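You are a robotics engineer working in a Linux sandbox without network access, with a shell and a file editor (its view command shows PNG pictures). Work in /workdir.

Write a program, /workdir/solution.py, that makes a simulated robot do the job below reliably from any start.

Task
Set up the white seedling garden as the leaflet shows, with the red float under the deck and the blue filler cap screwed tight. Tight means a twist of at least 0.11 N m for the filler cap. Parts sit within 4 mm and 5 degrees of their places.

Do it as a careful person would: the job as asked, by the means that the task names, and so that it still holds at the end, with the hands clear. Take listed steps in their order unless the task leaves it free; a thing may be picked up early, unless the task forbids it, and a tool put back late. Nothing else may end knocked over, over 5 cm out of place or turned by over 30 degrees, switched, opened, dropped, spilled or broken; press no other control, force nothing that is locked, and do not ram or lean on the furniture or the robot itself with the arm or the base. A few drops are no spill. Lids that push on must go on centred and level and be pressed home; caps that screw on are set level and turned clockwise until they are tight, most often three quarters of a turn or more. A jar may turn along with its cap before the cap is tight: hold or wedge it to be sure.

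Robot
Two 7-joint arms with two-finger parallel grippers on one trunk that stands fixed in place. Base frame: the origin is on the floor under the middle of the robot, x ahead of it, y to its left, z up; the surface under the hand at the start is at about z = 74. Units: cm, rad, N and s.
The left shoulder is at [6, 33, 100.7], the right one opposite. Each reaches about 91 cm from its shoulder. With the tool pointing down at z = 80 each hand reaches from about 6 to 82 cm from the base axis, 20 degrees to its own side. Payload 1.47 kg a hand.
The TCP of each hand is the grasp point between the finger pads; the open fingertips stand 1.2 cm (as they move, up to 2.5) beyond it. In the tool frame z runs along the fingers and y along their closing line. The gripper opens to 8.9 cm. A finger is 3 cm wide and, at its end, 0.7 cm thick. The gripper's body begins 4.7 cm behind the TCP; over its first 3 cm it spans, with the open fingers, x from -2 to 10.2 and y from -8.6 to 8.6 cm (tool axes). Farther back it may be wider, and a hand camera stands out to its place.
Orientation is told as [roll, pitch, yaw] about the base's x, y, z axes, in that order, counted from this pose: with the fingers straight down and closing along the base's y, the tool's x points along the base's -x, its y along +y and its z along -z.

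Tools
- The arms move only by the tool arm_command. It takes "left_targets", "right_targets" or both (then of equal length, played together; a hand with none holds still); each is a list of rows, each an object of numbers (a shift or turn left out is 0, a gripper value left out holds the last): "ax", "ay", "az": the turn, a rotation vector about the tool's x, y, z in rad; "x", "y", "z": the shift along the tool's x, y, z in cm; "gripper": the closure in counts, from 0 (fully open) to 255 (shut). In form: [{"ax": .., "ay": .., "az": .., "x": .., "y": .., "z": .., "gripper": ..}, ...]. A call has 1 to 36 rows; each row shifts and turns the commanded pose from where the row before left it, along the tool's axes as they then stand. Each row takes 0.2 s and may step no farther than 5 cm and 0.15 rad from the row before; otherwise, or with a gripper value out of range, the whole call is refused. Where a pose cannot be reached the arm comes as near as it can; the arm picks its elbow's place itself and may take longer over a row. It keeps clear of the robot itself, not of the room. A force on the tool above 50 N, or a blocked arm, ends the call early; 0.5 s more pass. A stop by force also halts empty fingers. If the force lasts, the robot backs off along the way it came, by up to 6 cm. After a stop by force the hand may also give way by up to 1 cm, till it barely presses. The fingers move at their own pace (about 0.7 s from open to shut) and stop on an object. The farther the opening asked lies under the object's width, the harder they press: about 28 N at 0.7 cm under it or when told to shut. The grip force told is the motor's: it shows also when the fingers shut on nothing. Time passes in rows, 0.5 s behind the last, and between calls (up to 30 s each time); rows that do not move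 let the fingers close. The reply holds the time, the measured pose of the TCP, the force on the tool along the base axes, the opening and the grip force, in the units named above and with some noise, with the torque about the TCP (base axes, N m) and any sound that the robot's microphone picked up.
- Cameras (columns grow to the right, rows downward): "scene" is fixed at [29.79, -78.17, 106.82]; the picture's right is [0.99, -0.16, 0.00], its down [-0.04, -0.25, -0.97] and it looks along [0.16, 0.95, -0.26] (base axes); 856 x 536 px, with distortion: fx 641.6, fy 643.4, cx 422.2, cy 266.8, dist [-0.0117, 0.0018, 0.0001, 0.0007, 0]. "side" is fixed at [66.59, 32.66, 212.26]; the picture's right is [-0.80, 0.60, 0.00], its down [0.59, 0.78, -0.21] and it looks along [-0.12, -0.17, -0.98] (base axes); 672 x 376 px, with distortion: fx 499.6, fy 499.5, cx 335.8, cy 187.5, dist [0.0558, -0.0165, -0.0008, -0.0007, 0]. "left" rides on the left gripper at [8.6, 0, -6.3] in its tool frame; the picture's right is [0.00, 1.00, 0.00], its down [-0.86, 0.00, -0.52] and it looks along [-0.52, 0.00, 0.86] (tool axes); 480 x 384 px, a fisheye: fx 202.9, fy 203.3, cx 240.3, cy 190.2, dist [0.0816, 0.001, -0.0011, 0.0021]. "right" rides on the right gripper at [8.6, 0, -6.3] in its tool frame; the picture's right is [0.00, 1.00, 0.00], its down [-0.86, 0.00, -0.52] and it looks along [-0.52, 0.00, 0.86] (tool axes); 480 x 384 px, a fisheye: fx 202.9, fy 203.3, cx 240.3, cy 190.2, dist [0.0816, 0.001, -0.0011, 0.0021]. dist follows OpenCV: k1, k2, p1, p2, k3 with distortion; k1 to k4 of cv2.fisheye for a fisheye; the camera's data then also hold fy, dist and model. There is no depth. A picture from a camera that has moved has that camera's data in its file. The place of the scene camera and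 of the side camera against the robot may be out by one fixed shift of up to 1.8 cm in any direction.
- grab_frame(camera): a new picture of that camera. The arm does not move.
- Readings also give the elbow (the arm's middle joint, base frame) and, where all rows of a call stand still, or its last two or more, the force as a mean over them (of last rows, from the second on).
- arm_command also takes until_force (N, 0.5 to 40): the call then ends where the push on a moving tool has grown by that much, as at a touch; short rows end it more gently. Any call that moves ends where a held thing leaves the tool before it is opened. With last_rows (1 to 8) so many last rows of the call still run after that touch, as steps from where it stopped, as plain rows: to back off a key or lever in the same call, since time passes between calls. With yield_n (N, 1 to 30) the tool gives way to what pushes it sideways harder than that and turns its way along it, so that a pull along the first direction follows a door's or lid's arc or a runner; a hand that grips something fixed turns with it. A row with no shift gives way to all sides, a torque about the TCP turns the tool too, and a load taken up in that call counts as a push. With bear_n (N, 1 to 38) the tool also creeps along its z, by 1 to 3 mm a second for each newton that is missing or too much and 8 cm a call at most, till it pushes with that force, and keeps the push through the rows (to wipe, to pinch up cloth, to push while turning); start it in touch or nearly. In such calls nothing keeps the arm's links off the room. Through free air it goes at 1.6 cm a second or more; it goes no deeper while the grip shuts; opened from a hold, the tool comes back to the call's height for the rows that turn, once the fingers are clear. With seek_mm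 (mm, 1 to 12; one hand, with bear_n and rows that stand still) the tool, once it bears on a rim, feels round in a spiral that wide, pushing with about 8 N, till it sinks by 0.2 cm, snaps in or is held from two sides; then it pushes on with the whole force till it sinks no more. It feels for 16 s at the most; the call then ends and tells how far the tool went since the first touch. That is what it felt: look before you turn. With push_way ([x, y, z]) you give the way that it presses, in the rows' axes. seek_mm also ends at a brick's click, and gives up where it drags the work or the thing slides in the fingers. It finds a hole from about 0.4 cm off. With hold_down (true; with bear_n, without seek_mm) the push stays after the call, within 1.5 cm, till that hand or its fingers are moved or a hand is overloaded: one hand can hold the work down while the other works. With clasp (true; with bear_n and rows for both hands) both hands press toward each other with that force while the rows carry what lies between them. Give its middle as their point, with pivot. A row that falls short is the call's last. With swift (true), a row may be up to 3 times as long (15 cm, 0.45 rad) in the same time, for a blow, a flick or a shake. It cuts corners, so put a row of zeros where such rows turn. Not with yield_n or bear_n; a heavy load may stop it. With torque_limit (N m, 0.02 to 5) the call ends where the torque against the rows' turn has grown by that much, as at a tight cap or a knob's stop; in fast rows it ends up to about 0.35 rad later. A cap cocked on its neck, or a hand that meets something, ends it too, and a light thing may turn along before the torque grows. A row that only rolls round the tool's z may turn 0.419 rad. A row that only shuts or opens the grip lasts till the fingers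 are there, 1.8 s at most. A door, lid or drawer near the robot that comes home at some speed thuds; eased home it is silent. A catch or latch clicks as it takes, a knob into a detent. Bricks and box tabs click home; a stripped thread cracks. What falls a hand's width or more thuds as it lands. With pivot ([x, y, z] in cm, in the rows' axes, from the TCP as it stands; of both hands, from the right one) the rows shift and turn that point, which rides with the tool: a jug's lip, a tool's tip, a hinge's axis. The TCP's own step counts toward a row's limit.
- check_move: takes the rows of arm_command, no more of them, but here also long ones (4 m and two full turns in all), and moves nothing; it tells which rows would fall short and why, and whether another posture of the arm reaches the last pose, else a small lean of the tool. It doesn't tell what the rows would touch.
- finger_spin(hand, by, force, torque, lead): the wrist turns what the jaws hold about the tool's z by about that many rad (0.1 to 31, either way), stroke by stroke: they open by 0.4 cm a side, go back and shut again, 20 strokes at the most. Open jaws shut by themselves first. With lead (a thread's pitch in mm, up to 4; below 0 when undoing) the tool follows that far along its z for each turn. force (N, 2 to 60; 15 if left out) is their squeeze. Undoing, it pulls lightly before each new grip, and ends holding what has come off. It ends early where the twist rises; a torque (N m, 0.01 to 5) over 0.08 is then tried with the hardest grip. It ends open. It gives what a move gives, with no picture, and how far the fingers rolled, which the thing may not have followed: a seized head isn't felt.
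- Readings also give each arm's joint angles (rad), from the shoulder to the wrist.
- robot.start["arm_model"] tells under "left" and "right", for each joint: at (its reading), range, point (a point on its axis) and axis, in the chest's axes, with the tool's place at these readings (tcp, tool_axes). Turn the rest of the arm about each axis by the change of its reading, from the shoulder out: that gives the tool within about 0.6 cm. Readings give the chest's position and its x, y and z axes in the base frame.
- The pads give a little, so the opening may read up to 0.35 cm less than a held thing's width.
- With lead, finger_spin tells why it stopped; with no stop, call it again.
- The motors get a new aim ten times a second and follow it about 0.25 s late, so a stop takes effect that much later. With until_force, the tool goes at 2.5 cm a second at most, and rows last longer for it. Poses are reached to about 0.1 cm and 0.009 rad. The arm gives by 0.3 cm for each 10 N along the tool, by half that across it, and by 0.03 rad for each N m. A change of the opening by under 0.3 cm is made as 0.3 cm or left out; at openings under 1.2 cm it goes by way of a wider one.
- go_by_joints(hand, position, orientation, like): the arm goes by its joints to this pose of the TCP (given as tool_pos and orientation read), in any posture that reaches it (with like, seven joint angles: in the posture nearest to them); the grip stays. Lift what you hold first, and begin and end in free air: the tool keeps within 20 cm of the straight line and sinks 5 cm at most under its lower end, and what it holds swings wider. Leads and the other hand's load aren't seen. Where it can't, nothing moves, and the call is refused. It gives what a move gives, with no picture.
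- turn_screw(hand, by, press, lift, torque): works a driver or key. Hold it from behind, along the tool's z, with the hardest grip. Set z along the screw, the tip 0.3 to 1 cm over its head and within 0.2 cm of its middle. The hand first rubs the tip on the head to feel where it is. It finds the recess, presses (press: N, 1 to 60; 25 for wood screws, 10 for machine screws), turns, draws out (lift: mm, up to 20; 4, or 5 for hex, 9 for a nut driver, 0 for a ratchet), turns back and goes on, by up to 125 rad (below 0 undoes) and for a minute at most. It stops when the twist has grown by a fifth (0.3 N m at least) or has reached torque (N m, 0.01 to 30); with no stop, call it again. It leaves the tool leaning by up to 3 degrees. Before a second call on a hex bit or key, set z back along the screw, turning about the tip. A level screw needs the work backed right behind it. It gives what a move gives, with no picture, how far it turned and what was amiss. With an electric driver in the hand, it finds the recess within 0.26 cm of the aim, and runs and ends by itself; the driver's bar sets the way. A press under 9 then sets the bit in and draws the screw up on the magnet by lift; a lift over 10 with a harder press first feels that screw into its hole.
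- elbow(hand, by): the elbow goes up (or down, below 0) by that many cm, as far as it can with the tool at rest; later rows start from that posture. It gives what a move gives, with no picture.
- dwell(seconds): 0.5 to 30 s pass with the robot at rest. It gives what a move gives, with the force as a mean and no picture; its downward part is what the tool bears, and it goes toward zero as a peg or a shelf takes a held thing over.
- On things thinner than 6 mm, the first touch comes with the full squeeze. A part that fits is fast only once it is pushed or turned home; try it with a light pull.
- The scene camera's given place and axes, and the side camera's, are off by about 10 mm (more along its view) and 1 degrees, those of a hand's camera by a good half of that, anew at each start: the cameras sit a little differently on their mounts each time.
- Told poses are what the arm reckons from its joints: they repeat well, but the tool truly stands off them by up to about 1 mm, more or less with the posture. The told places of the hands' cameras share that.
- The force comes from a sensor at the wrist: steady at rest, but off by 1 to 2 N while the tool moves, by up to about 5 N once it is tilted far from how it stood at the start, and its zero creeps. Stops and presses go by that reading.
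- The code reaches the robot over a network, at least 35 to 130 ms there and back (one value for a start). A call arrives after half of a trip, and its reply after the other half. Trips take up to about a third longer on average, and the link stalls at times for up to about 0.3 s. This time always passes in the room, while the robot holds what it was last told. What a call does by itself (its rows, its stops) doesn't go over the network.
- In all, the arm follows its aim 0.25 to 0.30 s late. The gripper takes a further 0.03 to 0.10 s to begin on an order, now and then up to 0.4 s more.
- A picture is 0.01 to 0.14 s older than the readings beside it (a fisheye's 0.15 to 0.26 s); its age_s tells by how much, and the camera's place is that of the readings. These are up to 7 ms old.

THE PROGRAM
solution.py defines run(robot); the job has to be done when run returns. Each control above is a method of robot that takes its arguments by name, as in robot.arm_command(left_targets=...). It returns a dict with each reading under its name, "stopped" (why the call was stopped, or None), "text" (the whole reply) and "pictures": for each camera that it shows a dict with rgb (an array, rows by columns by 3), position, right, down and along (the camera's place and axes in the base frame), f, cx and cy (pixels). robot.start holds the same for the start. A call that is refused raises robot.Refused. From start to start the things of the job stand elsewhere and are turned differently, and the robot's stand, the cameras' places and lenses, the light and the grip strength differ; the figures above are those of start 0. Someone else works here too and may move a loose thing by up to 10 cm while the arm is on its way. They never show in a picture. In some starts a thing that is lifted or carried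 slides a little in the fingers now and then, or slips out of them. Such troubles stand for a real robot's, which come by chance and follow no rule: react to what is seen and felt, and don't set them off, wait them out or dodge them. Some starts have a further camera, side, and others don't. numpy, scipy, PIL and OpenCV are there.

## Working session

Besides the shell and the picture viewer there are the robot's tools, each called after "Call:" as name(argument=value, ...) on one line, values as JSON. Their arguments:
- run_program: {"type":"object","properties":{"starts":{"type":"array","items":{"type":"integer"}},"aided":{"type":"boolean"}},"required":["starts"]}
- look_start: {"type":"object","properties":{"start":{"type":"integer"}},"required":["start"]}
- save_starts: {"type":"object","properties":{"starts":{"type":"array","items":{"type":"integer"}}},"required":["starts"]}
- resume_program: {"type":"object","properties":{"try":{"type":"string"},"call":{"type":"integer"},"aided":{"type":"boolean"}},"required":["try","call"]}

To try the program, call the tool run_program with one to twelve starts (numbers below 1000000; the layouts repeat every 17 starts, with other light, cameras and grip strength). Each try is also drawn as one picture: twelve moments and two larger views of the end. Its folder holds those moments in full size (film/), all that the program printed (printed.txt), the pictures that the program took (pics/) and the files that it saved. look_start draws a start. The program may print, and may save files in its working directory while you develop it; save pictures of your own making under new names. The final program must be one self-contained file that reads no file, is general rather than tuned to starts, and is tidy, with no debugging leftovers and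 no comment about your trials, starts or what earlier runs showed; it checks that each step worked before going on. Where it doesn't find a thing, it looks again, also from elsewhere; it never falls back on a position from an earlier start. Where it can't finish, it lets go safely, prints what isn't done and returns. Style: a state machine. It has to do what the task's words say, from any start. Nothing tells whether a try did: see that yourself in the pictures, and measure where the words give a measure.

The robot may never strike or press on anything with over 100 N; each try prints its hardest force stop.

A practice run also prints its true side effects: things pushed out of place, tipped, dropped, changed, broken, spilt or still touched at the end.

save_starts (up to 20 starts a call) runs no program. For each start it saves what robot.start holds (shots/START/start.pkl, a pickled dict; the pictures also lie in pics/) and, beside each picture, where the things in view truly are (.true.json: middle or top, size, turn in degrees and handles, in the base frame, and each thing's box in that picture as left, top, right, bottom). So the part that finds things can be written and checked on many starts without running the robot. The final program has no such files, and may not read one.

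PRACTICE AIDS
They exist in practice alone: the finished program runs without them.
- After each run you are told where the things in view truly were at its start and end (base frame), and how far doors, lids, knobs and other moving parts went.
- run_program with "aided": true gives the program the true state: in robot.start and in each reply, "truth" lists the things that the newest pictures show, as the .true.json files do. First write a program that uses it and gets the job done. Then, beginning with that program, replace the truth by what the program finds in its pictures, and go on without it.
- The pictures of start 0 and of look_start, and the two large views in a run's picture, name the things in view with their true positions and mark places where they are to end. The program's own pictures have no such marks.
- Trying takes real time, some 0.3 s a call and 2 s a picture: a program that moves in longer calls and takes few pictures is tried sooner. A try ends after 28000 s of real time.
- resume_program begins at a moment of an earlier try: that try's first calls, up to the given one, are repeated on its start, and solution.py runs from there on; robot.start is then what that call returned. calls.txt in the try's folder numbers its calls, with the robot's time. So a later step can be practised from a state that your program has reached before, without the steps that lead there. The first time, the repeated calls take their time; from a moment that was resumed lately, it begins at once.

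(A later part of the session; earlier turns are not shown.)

```bash
cd /workdir && ls src && wc -l src/* && cat src/h_*.py
```

```text
a_head.py
b_shape.py
c_solid.py
d_parts.py
e_arm.py
f_sight.py
g_hand.py
h_room.py
i_plan.py
j_job.py
    99 src/a_head.py
    72 src/b_shape.py
    68 src/c_solid.py
   211 src/d_parts.py
   123 src/e_arm.py
   302 src/f_sight.py
   295 src/g_hand.py
   286 src/h_room.py
   210 src/i_plan.py
   407 src/j_job.py
  2073 total


# ---------------------------------------------------------------- the room as it is known

WALL_BEHIND_EDGE = 3.0
STANDING = pose((0, 0, TABLE))
FOUND, FAINT = 0.4, 0.3
# How far a part may be off in the fingers: if it has kept its place, if it is long, if it has slid.
HELD = np.array([0.06, 0.04, 0.06, 0.003, 0.006, 0.003])
HELD_LONG = np.array([0.08, 0.06, 0.15, 0.015, 0.03, 0.006])
SLID = np.array([0.5, 0.0, 0.5, 0.0, 0.11, 0.0])
# Room kept free for tall things until they have been found.
UNSURVEYED = [block(200, 300, 0, TABLE + 20, x=125), block(200, 300, 0, TABLE + 28, x=168)]


def standing(doubt):
    """The spread of a thing that stands where it is thought to, give or take the doubt."""
    return np.array([doubt, doubt, 0, 0, 0, 0.06 * doubt])


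def loose(kind, doubt):
    """The spread, in its own axes, of a thing that may be off in every way."""
    swing = doubt / max(norm(beads(kind.solids)[:, :3].std(axis=0)), 2) / 2
    return np.array([doubt, doubt, doubt, swing, swing, swing * (kind.places < ROUND)])


def with_mount(shift, share=1.0):
    """The spread of a standing thing's place together with that of a camera's mount."""
    return np.diag([shift, shift, 0, 0, 0, 0.06 * shift] + [0.4 * share] * 3
                   + [0.01 * share] * 3)[:, [0, 1, 5, 6, 7, 8, 9, 10, 11]]


def likest_turn(kind, yaw):
    """The nearest turn about its z after which a thing of the kind looks the same."""
    return yaw - wrap(yaw, 2 * np.pi / kind.places) * (kind.places < ROUND)


def is_at(thing, frame):
    """Whether the thing has the given place, or one that looks the same."""
    alike = likest_turn(thing.kind, yaw_of(inverse(frame) @ thing.frame))
    moved = carry(frame @ upright(0, 0, 0, alike) @ inverse(thing.frame), thing.outline)
    return norm(moved - thing.outline).max() < 0.6


def fit_from(frames, thing, views, others, spread, pivot=None):
    """The best match of a thing that is fitted from each of the frames. Nothing is changed."""
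    believed, matches = thing.frame, []
    for thing.frame in frames:
        about = pose(thing.middle, thing.frame[:3, :3]) if pivot is None else pivot
        matches.append(fit(thing, views, others, spread, about))
    thing.frame = believed
    return max(matches, key=lambda match: match.weight)


class Room:
    """The robot, its latest readings and the things that it has found or misses."""

    def __init__(self, robot):
        self.robot, self.readings = robot, robot.start
        self.left, self.right = self.hands = [Hand(self, side) for side in HANDS]
        self.things, self.placed, self.missing, self.unknown = [], {}, {}, UNSURVEYED
        self.tank = self.top = self.bare = None
        views = [View(hand, robot.start["pictures"][hand.side]) for hand in self.hands]
        for view in views:
            tints, shown = view.plan(GRID[50:130:2, 50:240:2], TABLE)
            wooden = shown & (norm(tints[..., :2] - (0.27, 0.38)) < 0.2)
            view.hand.wood = np.median(tints[wooden], axis=0)
        self.first_views = views
        self.find_table(views[:1])

    def call(self, control, **arguments):
        """Use one of the robot's controls; tells why it was stopped, if it was."""
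        self.readings = getattr(self.robot, control)(**arguments)
        return self.readings["stopped"]

    def seat_of(self, step):
        return self.placed[step.base].frame @ step.seat if step.base else step.seat

    def scenery(self, but=()):
        """The solids of all known things but the given ones."""
        return [solid for thing in self.things if thing not in but
                for solid in placed(thing.frame, thing.kind.solids)]

    def obstacles(self, hand, but=(), later=False, floor=TABLE):
        """All that a hand and its load must keep clear of, now or once the other is at rest."""
        room = [block(400, 400, 0, TABLE), block(200, 300, 0, floor, x=115),
                block(400, 100, 0, 300, y=self.wall + 50), *self.unknown]
        for thing, haunts in self.missing.items():
            more = 10 * bool(thing.riders)
            room += [solid._replace(half=solid.half + (more, more, 0), radius=solid.radius + more)
                     for frame in haunts for solid in placed(frame, thing.solids(thing.frame))]
        other = hand.other.solids(hand.other.home if later else hand.other.joints)
        return Bodies(room + other + self.scenery([*but, *hand.riders]))

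    def is_free(self, thing, margin):
        """Whether the thing's core keeps so far from all other things.

        A part that has gone astray isn't taken for something that has been there all along.
        """
        if self.missing.get(thing):
            cells = (thing.outline[:, :2] - GRID[0, 0]) / CELL
            if np.mean(ndimage.map_coordinates(self.bare, cells.T, order=0) == 0) > 0.3:
                return False
        others = Bodies(self.scenery(thing.group()) + [block(1, 1, 0, 1)])
        return others.distance(beads(thing.solids())[:, :3]).min() > margin

    def find_table(self, views):
        """Find the table top's extent, where the wood's colour ends; the wall is at its left."""
        evidence = sum(view.wood() - 0.4 * view.shows(TABLE_TOP, None) for view in views)
        left = 200 + np.argmax(np.cumsum(evidence[60:120, 200:].sum(axis=0)))
        depth = np.cumsum(evidence[:, left - 40:left - 4].sum(axis=1))
        front, back = np.argmin(depth[:80]), np.argmax(depth)
        self.top = np.array([GRID[[front, back], 0, 0], GRID[0, [0, left], 1]])

    def map_strangers(self, views):
        """Note how far each point of the table is from its edge and from things not of the job."""
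        parts = Bodies(self.scenery([thing for thing in self.things if thing.root().kind is STAND]))
        wooden = sum(view.wood() - 0.35 * view.shows(TABLE_TOP, parts) for view in views) > 0
        inside = np.all((GRID > self.top[:, 0]) & (GRID < self.top[:, 1]), axis=-1)
        bare = inside & (wooden | (parts.distance(TABLE_TOP) < 3))
        self.bare = ndimage.distance_transform_edt(bare, CELL)

    def free_spots(self, part, radius):
        """A few points of the table that have this much room for the part, the handiest first."""
        points = TABLE_TOP[::4, ::4]
        known = Bodies(self.scenery([part])).distance(points + UP)
        spare = np.minimum(self.bare[::4, ::4] - 2, known) - radius
        merit = np.minimum(spare, 7) - 0.1 * norm(points[..., :2] - (45, 0))
        peaks = (merit == ndimage.maximum_filter(merit, 5)) & (spare > 1)
        return points[peaks][np.argsort(-merit[peaks])][:5]

    @property
    def wall(self):
        return self.top[1, 1] + WALL_BEHIND_EDGE

    def floors(self):
        """The heights and areas of the places that a part may lie on: the table and the tank."""
        floors = [(TABLE, self.top + (2, -2))]
        if self.tank in self.things:
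            covered = any(rider.kind is DECK for rider in self.tank.riders)
            reach = np.abs(self.tank.frame[:2, :2]) @ (15, 5.5)
            floors.append((TABLE + (LEDGE + PLATE if covered else FLOOR),
                           self.tank.frame[:2, 3:] + np.outer(reach, (-1, 1))))
        return floors

    def look(self, point, distance, bearings=(-1, 0, 1), slant=0.55, ahead=None):
        """Pictures of a point from several sides, by the nearest free hand that can take them."""
        views = []
        hands = sorted(self.hands, key=lambda hand: norm(hand.frame[:3, 3] - point))
        for farther, hand in product((0, 12), hands):
            if len(views) < 2 and not hand.riders:
                if not hand.other.riders:
                    hand.other.rest()
                middle = np.arctan2(*(point - hand.arm.shoulder)[1::-1]) if ahead is None else ahead
                views += hand.look_round(point, distance + farther, middle + np.array(bearings), slant)
        return views

    # Measuring what is where it should be

    def refit(self, thing, views, doubt):
        """Measure where a thing is, first with what it stands on; what isn't there is missed."""
        root = thing.root()
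        for each, spread in [(root, standing(doubt))] + [(thing, standing(0.1))] * (thing is not root):
            others, pivot = self.scenery(each.group()), pose(each.middle)
            match = fit(each, views, others, spread, pivot, alone=each is not root)
            if match.share > FOUND:
                each.frame = match.frame
            latest = fit(each, views[-1:], others, standing(0.05), pivot)
            if latest.share < FAINT and latest.count > 20:
                self.miss(each)
                raise Setback(f"the {each.name} isn't where it was")

    def is_seated(self, part, views):
        """Whether the views show the part at its seat rather than anywhere near it."""
        others, pivot = self.scenery(part.group()), pose(part.middle, part.frame[:3, :3])
        seated, best = (fit(part, views, others, loose(part.kind, doubt), pivot, alone=True)
                        for doubt in (0.06, 0.5))
        share = max(seated.share, best.share * is_at(part, best.frame))
        return share > max(part.kind.least, best.share - 0.15)

    def orient(self, thing, views, spread):
        """Settle which way round a nearly symmetrical thing stands."""
        frames = thing.frame, thing.frame @ upright(0, 0, 0, np.pi)
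        thing.frame = fit_from(frames, thing, views, self.scenery([thing]), spread).frame

    def calibrate(self, hand, deck, views, deck_doubt, mount_doubt=1.0):
        """Find how the hand's camera truly sits, from views of the deck from several sides."""
        views = [view for view in views if view.hand is hand]
        spread = with_mount(deck_doubt, mount_doubt)
        for batch in [[view] for view in views] + [views]:
            if batch is views:
                spread = with_mount(0.1, 0.3)
            match = fit(deck, batch, self.scenery([deck]), spread)
            if match.share > 0.6:
                deck.frame, hand.correction, spread = match.frame, match.correction, match.spread
        if match.share < 0.6:
            raise Setback(f"the {hand.side} camera's pictures of the deck don't agree")
        hand.doubt = 0.2

    # Finding what isn't

    def miss(self, thing, *haunts):
        """Take a thing out of the room, and note the frames at which it may yet be."""
        thing.mount(None)
        self.things = [other for other in self.things if other not in thing.group()]
        self.missing[thing] = haunts or [thing.frame]

    def take_stock(self, views):
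        """Miss the loose parts that the views should show and don't."""
        for thing in self.things:
            if thing.kind.grips and not thing.base:
                match = fit(thing, views, self.scenery([thing]), standing(0.2), pose(thing.middle))
                if match.count > 60 and match.share < FAINT:
                    self.miss(thing)

    def find(self, thing, views, area, rest=STANDING, yaws=None, tries=5):
        """Matches at the places where a thing like this one seems to rest, the likeliest first."""
        others, believed, found = self.scenery(thing.group()), thing.frame, []
        doubt = 0.5 if thing.kind.places == ROUND else 1.0
        turns = thing.kind.places < ROUND or rest[2, 2] ** 2 < 0.9
        spread = np.array([doubt, doubt, 0, 0, 0, 0.08 * turns])
        for thing.frame, score in spot(thing, views, others, rest, area, yaws):
            if tries and self.is_free(thing, -0.05):
                match, tries = fit(thing, views, others, spread, pose(thing.middle)), tries - 1
                if match.share > FOUND and match.hits > 20:
                    found.append((match.share * score ** 0.3, match))
        thing.frame = believed
        return [match for _, match in sorted(found, key=lambda pair: -pair[0])]

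    def add(self, make, views, count=1, area=None, **options):
        """Find so many things of a sort standing on the table; tells those that weren't found."""
        wanted = [make() for _ in range(count)]
        area = self.top + (2, -2) if area is None else area
        for match in self.find(make(), views, area, tries=6 + 2 * count, **options):
            if wanted:
                wanted[0].frame = match.frame
                if self.is_free(wanted[0], 0.2):
                    self.things += wanted.pop(0).group()
        return wanted

    def pin_down(self, thing, views):
        """Measure how a thing lies about where it is thought to be; tells whether it is there."""
        kind, others = thing.kind, self.scenery(thing.group())
        hull = Hull(kind, views, others, thing.middle) if kind.pinches else None
        starts = [thing.frame, *hull.guesses(12)] if hull else [thing.frame]
        free = fit_from(starts, thing, views, others, loose(kind, 0.4))
        centre, rests = carry(inverse(thing.frame), thing.middle), []
        for thing.frame in thing.frame, free.frame:
            floor = min((floor for floor, _ in self.floors()), key=lambda floor: abs(floor - thing.floor))
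            for lean in {0, *kind.leans}:
                step = 0.52 if 0 < lean < INVERTED else 7 if kind.places == ROUND else np.pi
                for yaw in yaw_of(thing.frame) + np.arange(0, 6, step):
                    frame = upright(0, 0, 0, yaw) @ resting(kind, lean, floor)
                    rests.append(pose((*(thing.middle - carry(frame, centre))[:2], 0)) @ frame)
        level = fit_from(rests, thing, views, others, np.array([0.6, 0.6, 0, 0, 0, 0.13]), pose(thing.middle))
        match = free if free.weight > level.weight + 0.08 * level.count else level
        roll = np.arctan2(-match.frame[2, 1], -match.frame[2, 0]) * (match is free)
        thing.frame = match.frame @ upright(0, 0, 0, likest_turn(kind, roll))
        return match.share > kind.least + (0.1 if not hull or hull.admits(thing) else 0.35)

    def refind(self, thing, views, tried):
        """Look for a missing thing in the views, and make sure of it from close by.

        tried lists the points at which it has been looked for in vain.
        """
        others = self.scenery(thing.group())
        matches = [fit_from([frame, raised(frame, 1.2)], thing, views, others, loose(thing.kind, 0.6))
                   for frame in self.missing[thing]]
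        propped = []
        for (floor, area), lean in product(self.floors(), {0, *thing.kind.leans}):
            rest = resting(thing.kind, lean, floor)
            matches += self.find(thing, views, area, rest, tries=25)
            propped += spot(thing, views, others, raised(rest, 1.5), area)[:3] if thing.kind.pinches else []
        guesses = [(match.weight, match.frame) for match in matches if match.share > FOUND]
        guesses += [(20 * score, frame) for frame, score in propped if score > 0.3]
        most = len(tried) + 2
        for _, thing.frame in sorted(guesses, key=lambda pair: -pair[0]):
            if len(tried) < most and all(norm(thing.middle - point) > 3 for point in tried) and self.is_free(thing, -0.65):
                tried.append(thing.middle)
                close = self.look(thing.middle, 42 if thing.riders else 22)
                there = self.pin_down(thing, close + views[-3:])
                stayed = any(norm((thing.frame - frame)[:3, 3]) < 2 for frame in self.missing[thing])
                if there and (stayed or self.is_free(thing, -0.3)):
                    del self.missing[thing]
                    self.things += thing.group()
                    return
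```

```bash
cd /workdir && cat src/j_*.py
```

```text
# ---------------------------------------------------------------- the state machine

TOUCH, TIGHT, SEATED, LEEWAY = 4.0, 0.2, 0.4, 0.25
MOST_SETBACKS, MOST_STROKES = 7, 40
# The cap would lift the deck, unless it is first turned back so far past where it was set on.
UNHOOK = 0.25
# Where to aim in turn, against the seat, when a part lands on a rim.
FEEL = ((0, 0), (0.15, 0), (-0.15, 0), (0, 0.15), (0, -0.15), (0.3, 0), (-0.3, 0))
# Shifts along the tool's x and z, and turns about its y, by which a part may have slid.
SMALL_SLIDES = list(product((-1.2, 0, 1.2), (-1.2, 0, 1.2), (0,)))
ALL_SLIDES = list(product((-1.6, 0, 1.6), (-4.5, -3, -1.5, 0, 1.5), (-0.8, -0.4, 0, 0.4, 0.8)))


class Job:
    """Each state is a method that returns the next state; a Setback leads to recover."""

    def __init__(self, robot):
        self.room = Room(robot)
        self.mirages, self.setbacks, self.record = [], 0, 0
        self.step = self.part = self.plan = self.origin = self.held = self.heading = None
        self.targets, self.views, self.misses, self.strokes, self.usual_share = [], [], 0, 0, 1.0

    def run(self, state):
        while state:
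            try:
                state = state()
            except (Setback, self.room.robot.Refused) as trouble:
                print(f"Setback: {trouble}")
                self.setbacks += 1
                state = self.recover if self.setbacks < MOST_SETBACKS else self.finish

    @property
    def hand(self):
        return self.plan.hand

    @property
    def destination(self):
        return self.room.seat_of(self.step)

    @property
    def blind(self):
        """Whether the held part hides its base from the hand's camera, or that looks too flat."""
        return self.step.long or self.plan.hold[2, :3] @ CAMERA_SIGHT > -0.4

    def open_steps(self):
        """The steps that are still to do, stage by stage."""
        stages = ([step for step in stage if step.name not in self.room.placed] for stage in STAGES)
        return [stage for stage in stages if stage]

    def lookouts(self):
        """Points over the table, on each hand's side, that show all of it between them."""
        return [np.array([x, y, TABLE]) for x in (58, 72, 46) for y in (-22, 24)]

    # Finding the parts

    def survey(self):
        """Find all things on the table, and how the hands' cameras sit."""
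        room = self.room
        room.things, room.unknown, views = [], UNSURVEYED, list(room.first_views)
        for hand, point in zip((room.right, room.left), self.lookouts()[2 * (self.setbacks % 3):]):
            views += hand.look_round(point, 44, (0, hand.arm.sign * np.pi / 2, np.pi))
            hand.rest()
        deck, tank = Thing(DECK), Thing(TANK)
        for deck.frame, _ in spot(deck, views, [], STANDING, room.top)[:1]:
            room.orient(deck, views[2:3], with_mount(1.0))
        room.things.append(deck)
        room.calibrate(room.right, deck, views, 1.0)
        room.calibrate(room.left, deck, views, 0.1)
        room.find_table([view for view in views if view.hand is room.left])
        if room.add(lambda: Thing(BAR), views) + room.add(lambda: tank, views) + room.add(loaded_rack, views):
            raise Setback("the tank, the lamp bar or the rack isn't to be seen")
        room.orient(tank, views, standing(0.3))
        behind = (tank.frame[0, 3] + 5, room.top[0, 1] - 10), room.top[1]
        room.add(leaflet, views, 2, behind, yaws=np.arange(-1.8, -1.3, 0.05))
        room.unknown = []
        for hand in room.hands:
            close = hand.look_round(deck.frame[:3, 3], 22, np.arange(4) * np.pi / 2)
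            hand.rest()
            room.calibrate(hand, deck, close, 0.1, 0.3)
            views += close
        for kind, count in ((FLOAT, 1), (CAP, 1), (CUP, 3), (PLUG, 3), (DOME, 3)):
            room.missing.update((part, []) for part in room.add(lambda: Thing(kind), views, count))
        room.map_strangers(views)
        room.tank = room.placed["tank"] = tank
        self.setbacks = 0
        return self.choose

    def search(self):
        """Look for what is missing: first round where it was last known, then all over."""
        room, views, tried = self.room, [], {}
        last = [np.r_[thing.middle[:2], TABLE] for thing, haunts in room.missing.items() if haunts]
        for point, distance in [(point, 34) for point in last[:1]] + [(point, 44) for point in self.lookouts()]:
            views = views[-3:] + room.look(point, distance)
            if views:
                room.take_stock(views)
                for thing in list(room.missing):
                    room.refind(thing, views, tried.setdefault(thing, list(self.mirages)))
            if not room.missing:
                return self.examine if self.plan and self.hand.riders else self.choose
        print(f"The {next(iter(room.missing)).name} is nowhere to be seen.")
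        return self.finish

    # Taking a part to its seat

    def choose(self):
        """Take up the next open step, with the part last handled or the one with farthest to go."""
        room = self.room
        if room.missing:
            return self.search
        if not self.open_steps():
            return self.finish
        options = [(step, part) for step in self.open_steps()[0] for part in room.things
                   if part.kind is step.kind and part not in room.placed.values()]
        for step, part in options:
            if step.kind is not CAP and is_at(part, room.seat_of(step)):
                part.mount(room.placed[step.base], step.seat)
                room.placed[step.name] = part
                return self.choose
        options.sort(key=lambda option: -norm((room.seat_of(option[0]) - option[1].frame)[:3, 3]))
        strays = [option for option in options if option[1] is self.part]
        others = [option for option in options if option[1] is not self.part]
        for plan in filter(None, chain(plans_for(room, strays), plans_for(room, others))):
            self.plan, self.part, self.step = plan._replace(leeway=LEEWAY), plan.part, plan.step
            return self.approach
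        _, part = (strays + others)[0]
        print(f"No hand has a way to take the {part.name} from where it seems to be.")
        self.mirages.append(part.middle)
        room.miss(part)
        return self.reconsider()

    def approach(self):
        """Bring the open hand over the part, and see whether it is still there."""
        room, hand, part = self.room, self.hand, self.part
        hand.other.rest()
        if self.plan.slide is None and self.step.base and self.blind:
            seat = self.destination
            views = hand.look_round(seat[:3, 3], 20, yaw_of(seat) + np.array([0, np.pi]))
            room.refit(room.tank, views or room.look(seat[:3, 3], 26), 0.5)
        way = way_to_part(self.plan, room.obstacles(hand, [part]))
        if np.isinf(way.cost):
            return self.reconsider()
        part.frame = way.frame
        hand.set_opening(self.plan.grip.opening)
        hand.travel(way.joints)
        self.views = [hand.picture()]
        room.refit(part, self.views, 0.5)
        return self.grasp if self.plan.slide is None else self.draw

    def grasp(self):
        """Reach in with another look on the way, close the fingers and lift the part."""
        room, hand, part = self.room, self.hand, self.part
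        grip, hold = self.plan.grip, self.plan.hold
        hand.shift(raised(part.frame @ hold, 7.5))
        for height in (3.5, 0):
            if hand.shift(raised(part.frame @ hold, height), until_force=TOUCH):
                raise Setback(f"the hand met something on its way to the {part.name}")
            self.views.append(hand.picture())
            room.refit(part, self.views, 0.1)
        hand.shift(part.frame @ hold)
        if part.lies_flat:
            hand.shift(raised(hand.frame, -0.5), step=0.1, until_force=2)
            hand.shift(raised(hand.frame, 0.1))
        hand.set_opening(0)
        if abs(hand.opening - grip.width + 0.15) > 0.45:
            raise Setback(f"the fingers didn't close on the {part.name}")
        self.origin, self.misses, self.usual_share = part.frame, 0, 1.0
        self.targets = [self.step, *places_aside(room, part), aside(part.kind, part.frame)]
        part.mount(hand)
        part.local = pose((0, -carry(part.local, grip.point)[1], 0)) @ part.local
        if part.kind is CAP and self.step.base and is_at(part, raised(self.destination, 0.35)):
            return self.tighten
        if hand.shift(raised(hand.frame, PICK_RISE), step=2.5) or not hand.grips:
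            raise Setback(f"the {part.name} didn't come along")
        return self.carry

    def carry(self):
        """Bring the part over the first of its targets that it can reach as it is held."""
        room, hand = self.room, self.hand
        self.held = self.part.local
        for target in self.targets:
            for drop in np.arange(target.drop, max(target.drop, target.fall) + 0.1, 0.7):
                self.step = target._replace(drop=drop)
                plan = self.plan._replace(step=self.step, hold=inverse(self.held))
                way = way_to_seat(plan, room.obstacles(hand))
                if np.isfinite(way.cost):
                    self.heading = pose(rotation=self.destination[:3, :3].T @ way.frame[:3, :3])
                    with suppress(Unreachable):
                        hand.travel(way.joints)
                        return self.aim if target.base else self.put_down
        raise Setback(f"there is no way to put the {self.part.name} anywhere")

    def goal(self, height):
        """The tool's pose that holds the part so high over its seat."""
        seat = self.destination @ pose((*FEEL[self.misses % len(FEEL)], 0)) @ self.heading
        return raised(seat, height) @ inverse(self.part.local)

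    def height(self):
        """How far the held part is above where the fingers should bring it."""
        return (self.part.frame - self.destination)[2, 3] - self.step.drop

    def fit_load(self, views, others, slides):
        """The matches of the held part where it is thought to be, and where it may have slid."""
        hand, part = self.hand, self.part
        held = HELD_LONG if part.kind in (DECK, BAR) else HELD
        kept = fit(part, views, others, held, hand.frame)
        if kept.share > 0.75:
            return kept, kept
        frames = [hand.frame @ nudge((x, 0, z, 0, swing, 0)) @ part.local for x, z, swing in slides]
        return kept, fit_from(frames, part, views, others, np.maximum(SLID, held), hand.frame)

    def aim(self):
        """Measure the seat, and the part in the fingers, and line them up."""
        room, hand, part, step = self.room, self.hand, self.part, self.step
        views = []
        for doubt in (0.5, 0.1):
            views.append(hand.picture())
            part.local = self.held
            if not hand.grips:
                raise Setback(f"the {part.name} isn't in the hand")
            kept, slid = self.fit_load([view.carried() for view in views], [], SMALL_SLIDES)
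            if kept.share < min(self.usual_share - 0.15, max(0.45, slid.share - 0.22)):
                self.usual_share = kept.share
                raise Setback(f"the {part.name} seems to have slid in the fingers")
            if kept.share > (0.55 if step.long else 0.7):
                part.frame = kept.frame
            if not self.blind:
                room.refit(room.tank, views, doubt)
            if hand.shift(self.goal(max(step.lead, step.drop) + 0.7), until_force=TOUCH):
                raise Setback(f"the {part.name} met something over its seat")
        return self.seat

    def seat(self):
        """Lower the part into its seat; if it stays on a rim, aim anew, a little to one side."""
        hand, step = self.hand, self.step
        hand.shift(self.goal(step.drop - 0.4 * bool(step.push)), step=0.2, until_force=TOUCH)
        if step.push:
            seek = {"seek_mm": step.seek} if step.seek and self.height() > SEATED else {}
            hand.press(step.push, **seek)
            hand.ease()
        if not hand.grips:
            raise Setback(f"the {step.name} slipped out")
        if -0.3 < self.height() < (SEATED if step.push else max(SEATED, (step.lead - step.drop) / 2)):
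            self.strokes = 0
            return self.tighten if step.kind is CAP else self.release
        if step.kind is CAP:
            hand.swing(self.part.middle, UNHOOK, 0.09)
        hand.shift(raised(hand.frame, step.lead + 2.5 - step.drop - self.height()), step=0.5)
        self.misses += 1
        if self.misses == len(FEEL):
            raise Setback(f"the {step.name} doesn't go in")
        return self.examine if self.misses == (1 if step.seek else 3) else self.aim

    def tighten(self):
        """Turn the cap clockwise, stroke by stroke, bearing down so that the tank stays put."""
        room, hand, cap = self.room, self.hand, self.part
        grip, hold = self.plan.grip, self.plan.hold
        centre = self.destination[:3, 3] + 0.15 * UP
        obstacles = room.obstacles(hand, room.tank.group())
        for self.strokes in range(self.strokes + 1, self.strokes + MOST_STROKES):
            slack, first = hand.twist(centre), hand.frame
            angle = hand.swing_room(centre, -1, hand.beads(), obstacles) + 0.3
            if angle < 0 and hand.swing(centre, angle, 0.09, torque_limit=0.15, **hand.bearing(6)):
                for _ in range(7):
                    hand.swing(centre, -0.06, 0.03, **hand.bearing(6))
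                    if hand.twist(centre) - slack > TIGHT:
                        hand.ease()
                        if self.strokes > 1:
                            return self.release
                        hand.swing(centre, yaw_of(first @ inverse(hand.frame)) % (2 * np.pi) + UNHOOK, 0.09)
                        raise Setback("the cap is cocked on its neck")
            hand.ease()
            hand.set_opening(grip.width + RELEASE_ROOM)
            hand.shift(upright(*centre, yaw_of(cap.frame)) @ hold)
            hand.swing(centre, hand.swing_room(centre, 1, hand.beads(), obstacles), 0.14)
            hand.shift(upright(*centre, yaw_of(cap.frame)) @ hold)
            hand.set_opening(0)
            cap.local = inverse(hold)
            if not hand.grips:
                break
        self.let_go()
        raise Setback("the cap doesn't get tight")

    def let_go(self):
        hand = self.hand
        hand.set_opening(self.plan.grip.width + RELEASE_ROOM)
        self.part.mount(None)
        hand.shift(raised(hand.frame, 7), step=2)

    def release(self):
        self.let_go()
        self.part.mount(self.room.placed[self.step.base], self.step.seat)
        return self.check

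    def check(self):
        """See that the part has its seat; at a stage's end, that all in sight still have theirs."""
        room, part, kind = self.room, self.part, self.step.kind
        views, stage_done = [self.hand.picture()], len(self.open_steps()[0]) == 1
        room.placed[self.step.name] = part
        room.refit(room.tank, views, 0.4)
        if stage_done or not room.is_seated(part, views):
            views += room.look(room.tank.middle + 4 * UP, 30 if kind in (POST, BAR) else 24,
                               (-0.6, 0.6), 0.55 if kind is FLOAT else 0.8,
                               wrap(yaw_of(room.tank.frame) + np.pi / 2, np.pi))
            room.refit(room.tank, views, 0.1)
            kinds = [kind] if self.open_steps() else [FLOAT, DOME, *MARKERS, POST, BAR]
            for name, other in list(room.placed.items()):
                if other.kind in kinds and not room.is_seated(other, views):
                    room.miss(room.placed.pop(name))
        if room.missing:
            raise Setback(f"the {next(iter(room.missing)).name} isn't in its seat")
        if len(room.placed) > self.record:
            self.record, self.setbacks, self.mirages = len(room.placed), 0, []
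        return self.choose

    # Mending what went wrong

    def examine(self):
        """Have the other hand's camera tell how the part sits in the fingers."""
        room, hand, part = self.room, self.hand, self.part
        own = hand.picture()
        views = room.look(part.middle, 24, (-1.2, -0.4, 0.4, 1.2), 1.0)
        hand.other.rest()
        others = room.scenery([part]) + hand.solids(hand.joints)
        kept, slid = self.fit_load([own] + views, others, ALL_SLIDES)
        if not hand.grips:
            raise Setback(f"the {part.name} isn't in the hand")
        if slid.share > max(kept.share + 0.08, FOUND):
            part.frame = slid.frame
            self.usual_share = fit(part, [own], [], HELD, hand.frame).share
        elif kept.share > FOUND:
            part.frame = kept.frame
        if views and self.blind:
            room.refit(room.tank, views, 0.3)
        return self.carry

    def draw(self):
        """Press on a part that the fingers can't get round, and slide it into the open."""
        hand, part, plan = self.hand, self.part, self.plan
        hand.shift(raised(part.frame @ plan.hold, 2), until_force=TOUCH)
        if not hand.shift(raised(part.frame @ plan.hold, -2), step=0.2, until_force=TOUCH):
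            raise Setback(f"the fingers didn't come down on the {part.name}")
        start = hand.frame
        hand.shift(pose(plan.slide) @ start, step=0.4, **hand.bearing(8))
        part.frame = pose((hand.frame - start)[:3, 3] * (1, 1, 0)) @ part.frame
        hand.shift(raised(hand.frame, PICK_RISE))
        self.room.refit(part, [hand.picture()], 0.8)
        return self.reconsider()

    def reconsider(self):
        """Choose anew after a move that brought no part to its seat."""
        self.setbacks += 1
        return self.choose if self.setbacks < MOST_SETBACKS else self.finish

    def put_down(self):
        """Set the part on the table, and see how it comes to rest."""
        hand = self.hand
        self.misses = 0
        hand.shift(self.goal(self.step.drop + 3))
        hand.shift(self.goal(self.step.drop - 1), step=0.3, until_force=TOUCH)
        hand.ease()
        self.let_go()
        self.room.miss(self.part)
        return self.reconsider()

    def recover(self):
        """Get the hand clear. A held part is carried on, or put down; any other is looked for."""
        room, part = self.room, self.part
        if not room.tank:
            return self.survey
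        if self.plan and self.hand.riders and self.hand.grips:
            self.hand.shift(raised(self.hand.frame, 3), until_force=8)
            if room.missing:
                return self.search
            if self.misses >= len(FEEL) or self.setbacks > 2:
                self.targets = [target for target in self.targets if not target.base] or self.targets
            return self.examine
        if self.plan and part not in room.placed.values():
            if self.hand.opening < self.plan.grip.width + 0.3:
                self.hand.set_opening(self.plan.grip.width + RELEASE_ROOM)
            if self.hand.frame[2, 3] < part.middle[2] + 8:
                self.hand.shift(raised(self.hand.frame, 8), until_force=8)
            if self.hand.riders:
                room.miss(part, self.origin, self.destination)
            elif part in room.things:
                room.miss(part)
        return self.choose

    def finish(self):
        """Leave the hands empty and clear, and tell what isn't done."""
        troubles = (Setback, self.room.robot.Refused)
        for hand in self.room.hands:
            with suppress(*troubles):
                if hand.riders:
                    hand.shift(raised(hand.frame, TABLE - self.part.floor), step=0.5, until_force=TOUCH)
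                    self.let_go()
        for hand in sorted(self.room.hands, key=lambda hand: -hand.frame[0, 3]):
            with suppress(*troubles):
                hand.rest()
        left = [step.name for stage in self.open_steps() for step in stage]
        print("Not done: " + ", ".join(left) if left else "The garden is set up.")


def run(robot):
    job = Job(robot)
    job.run(job.survey)
```

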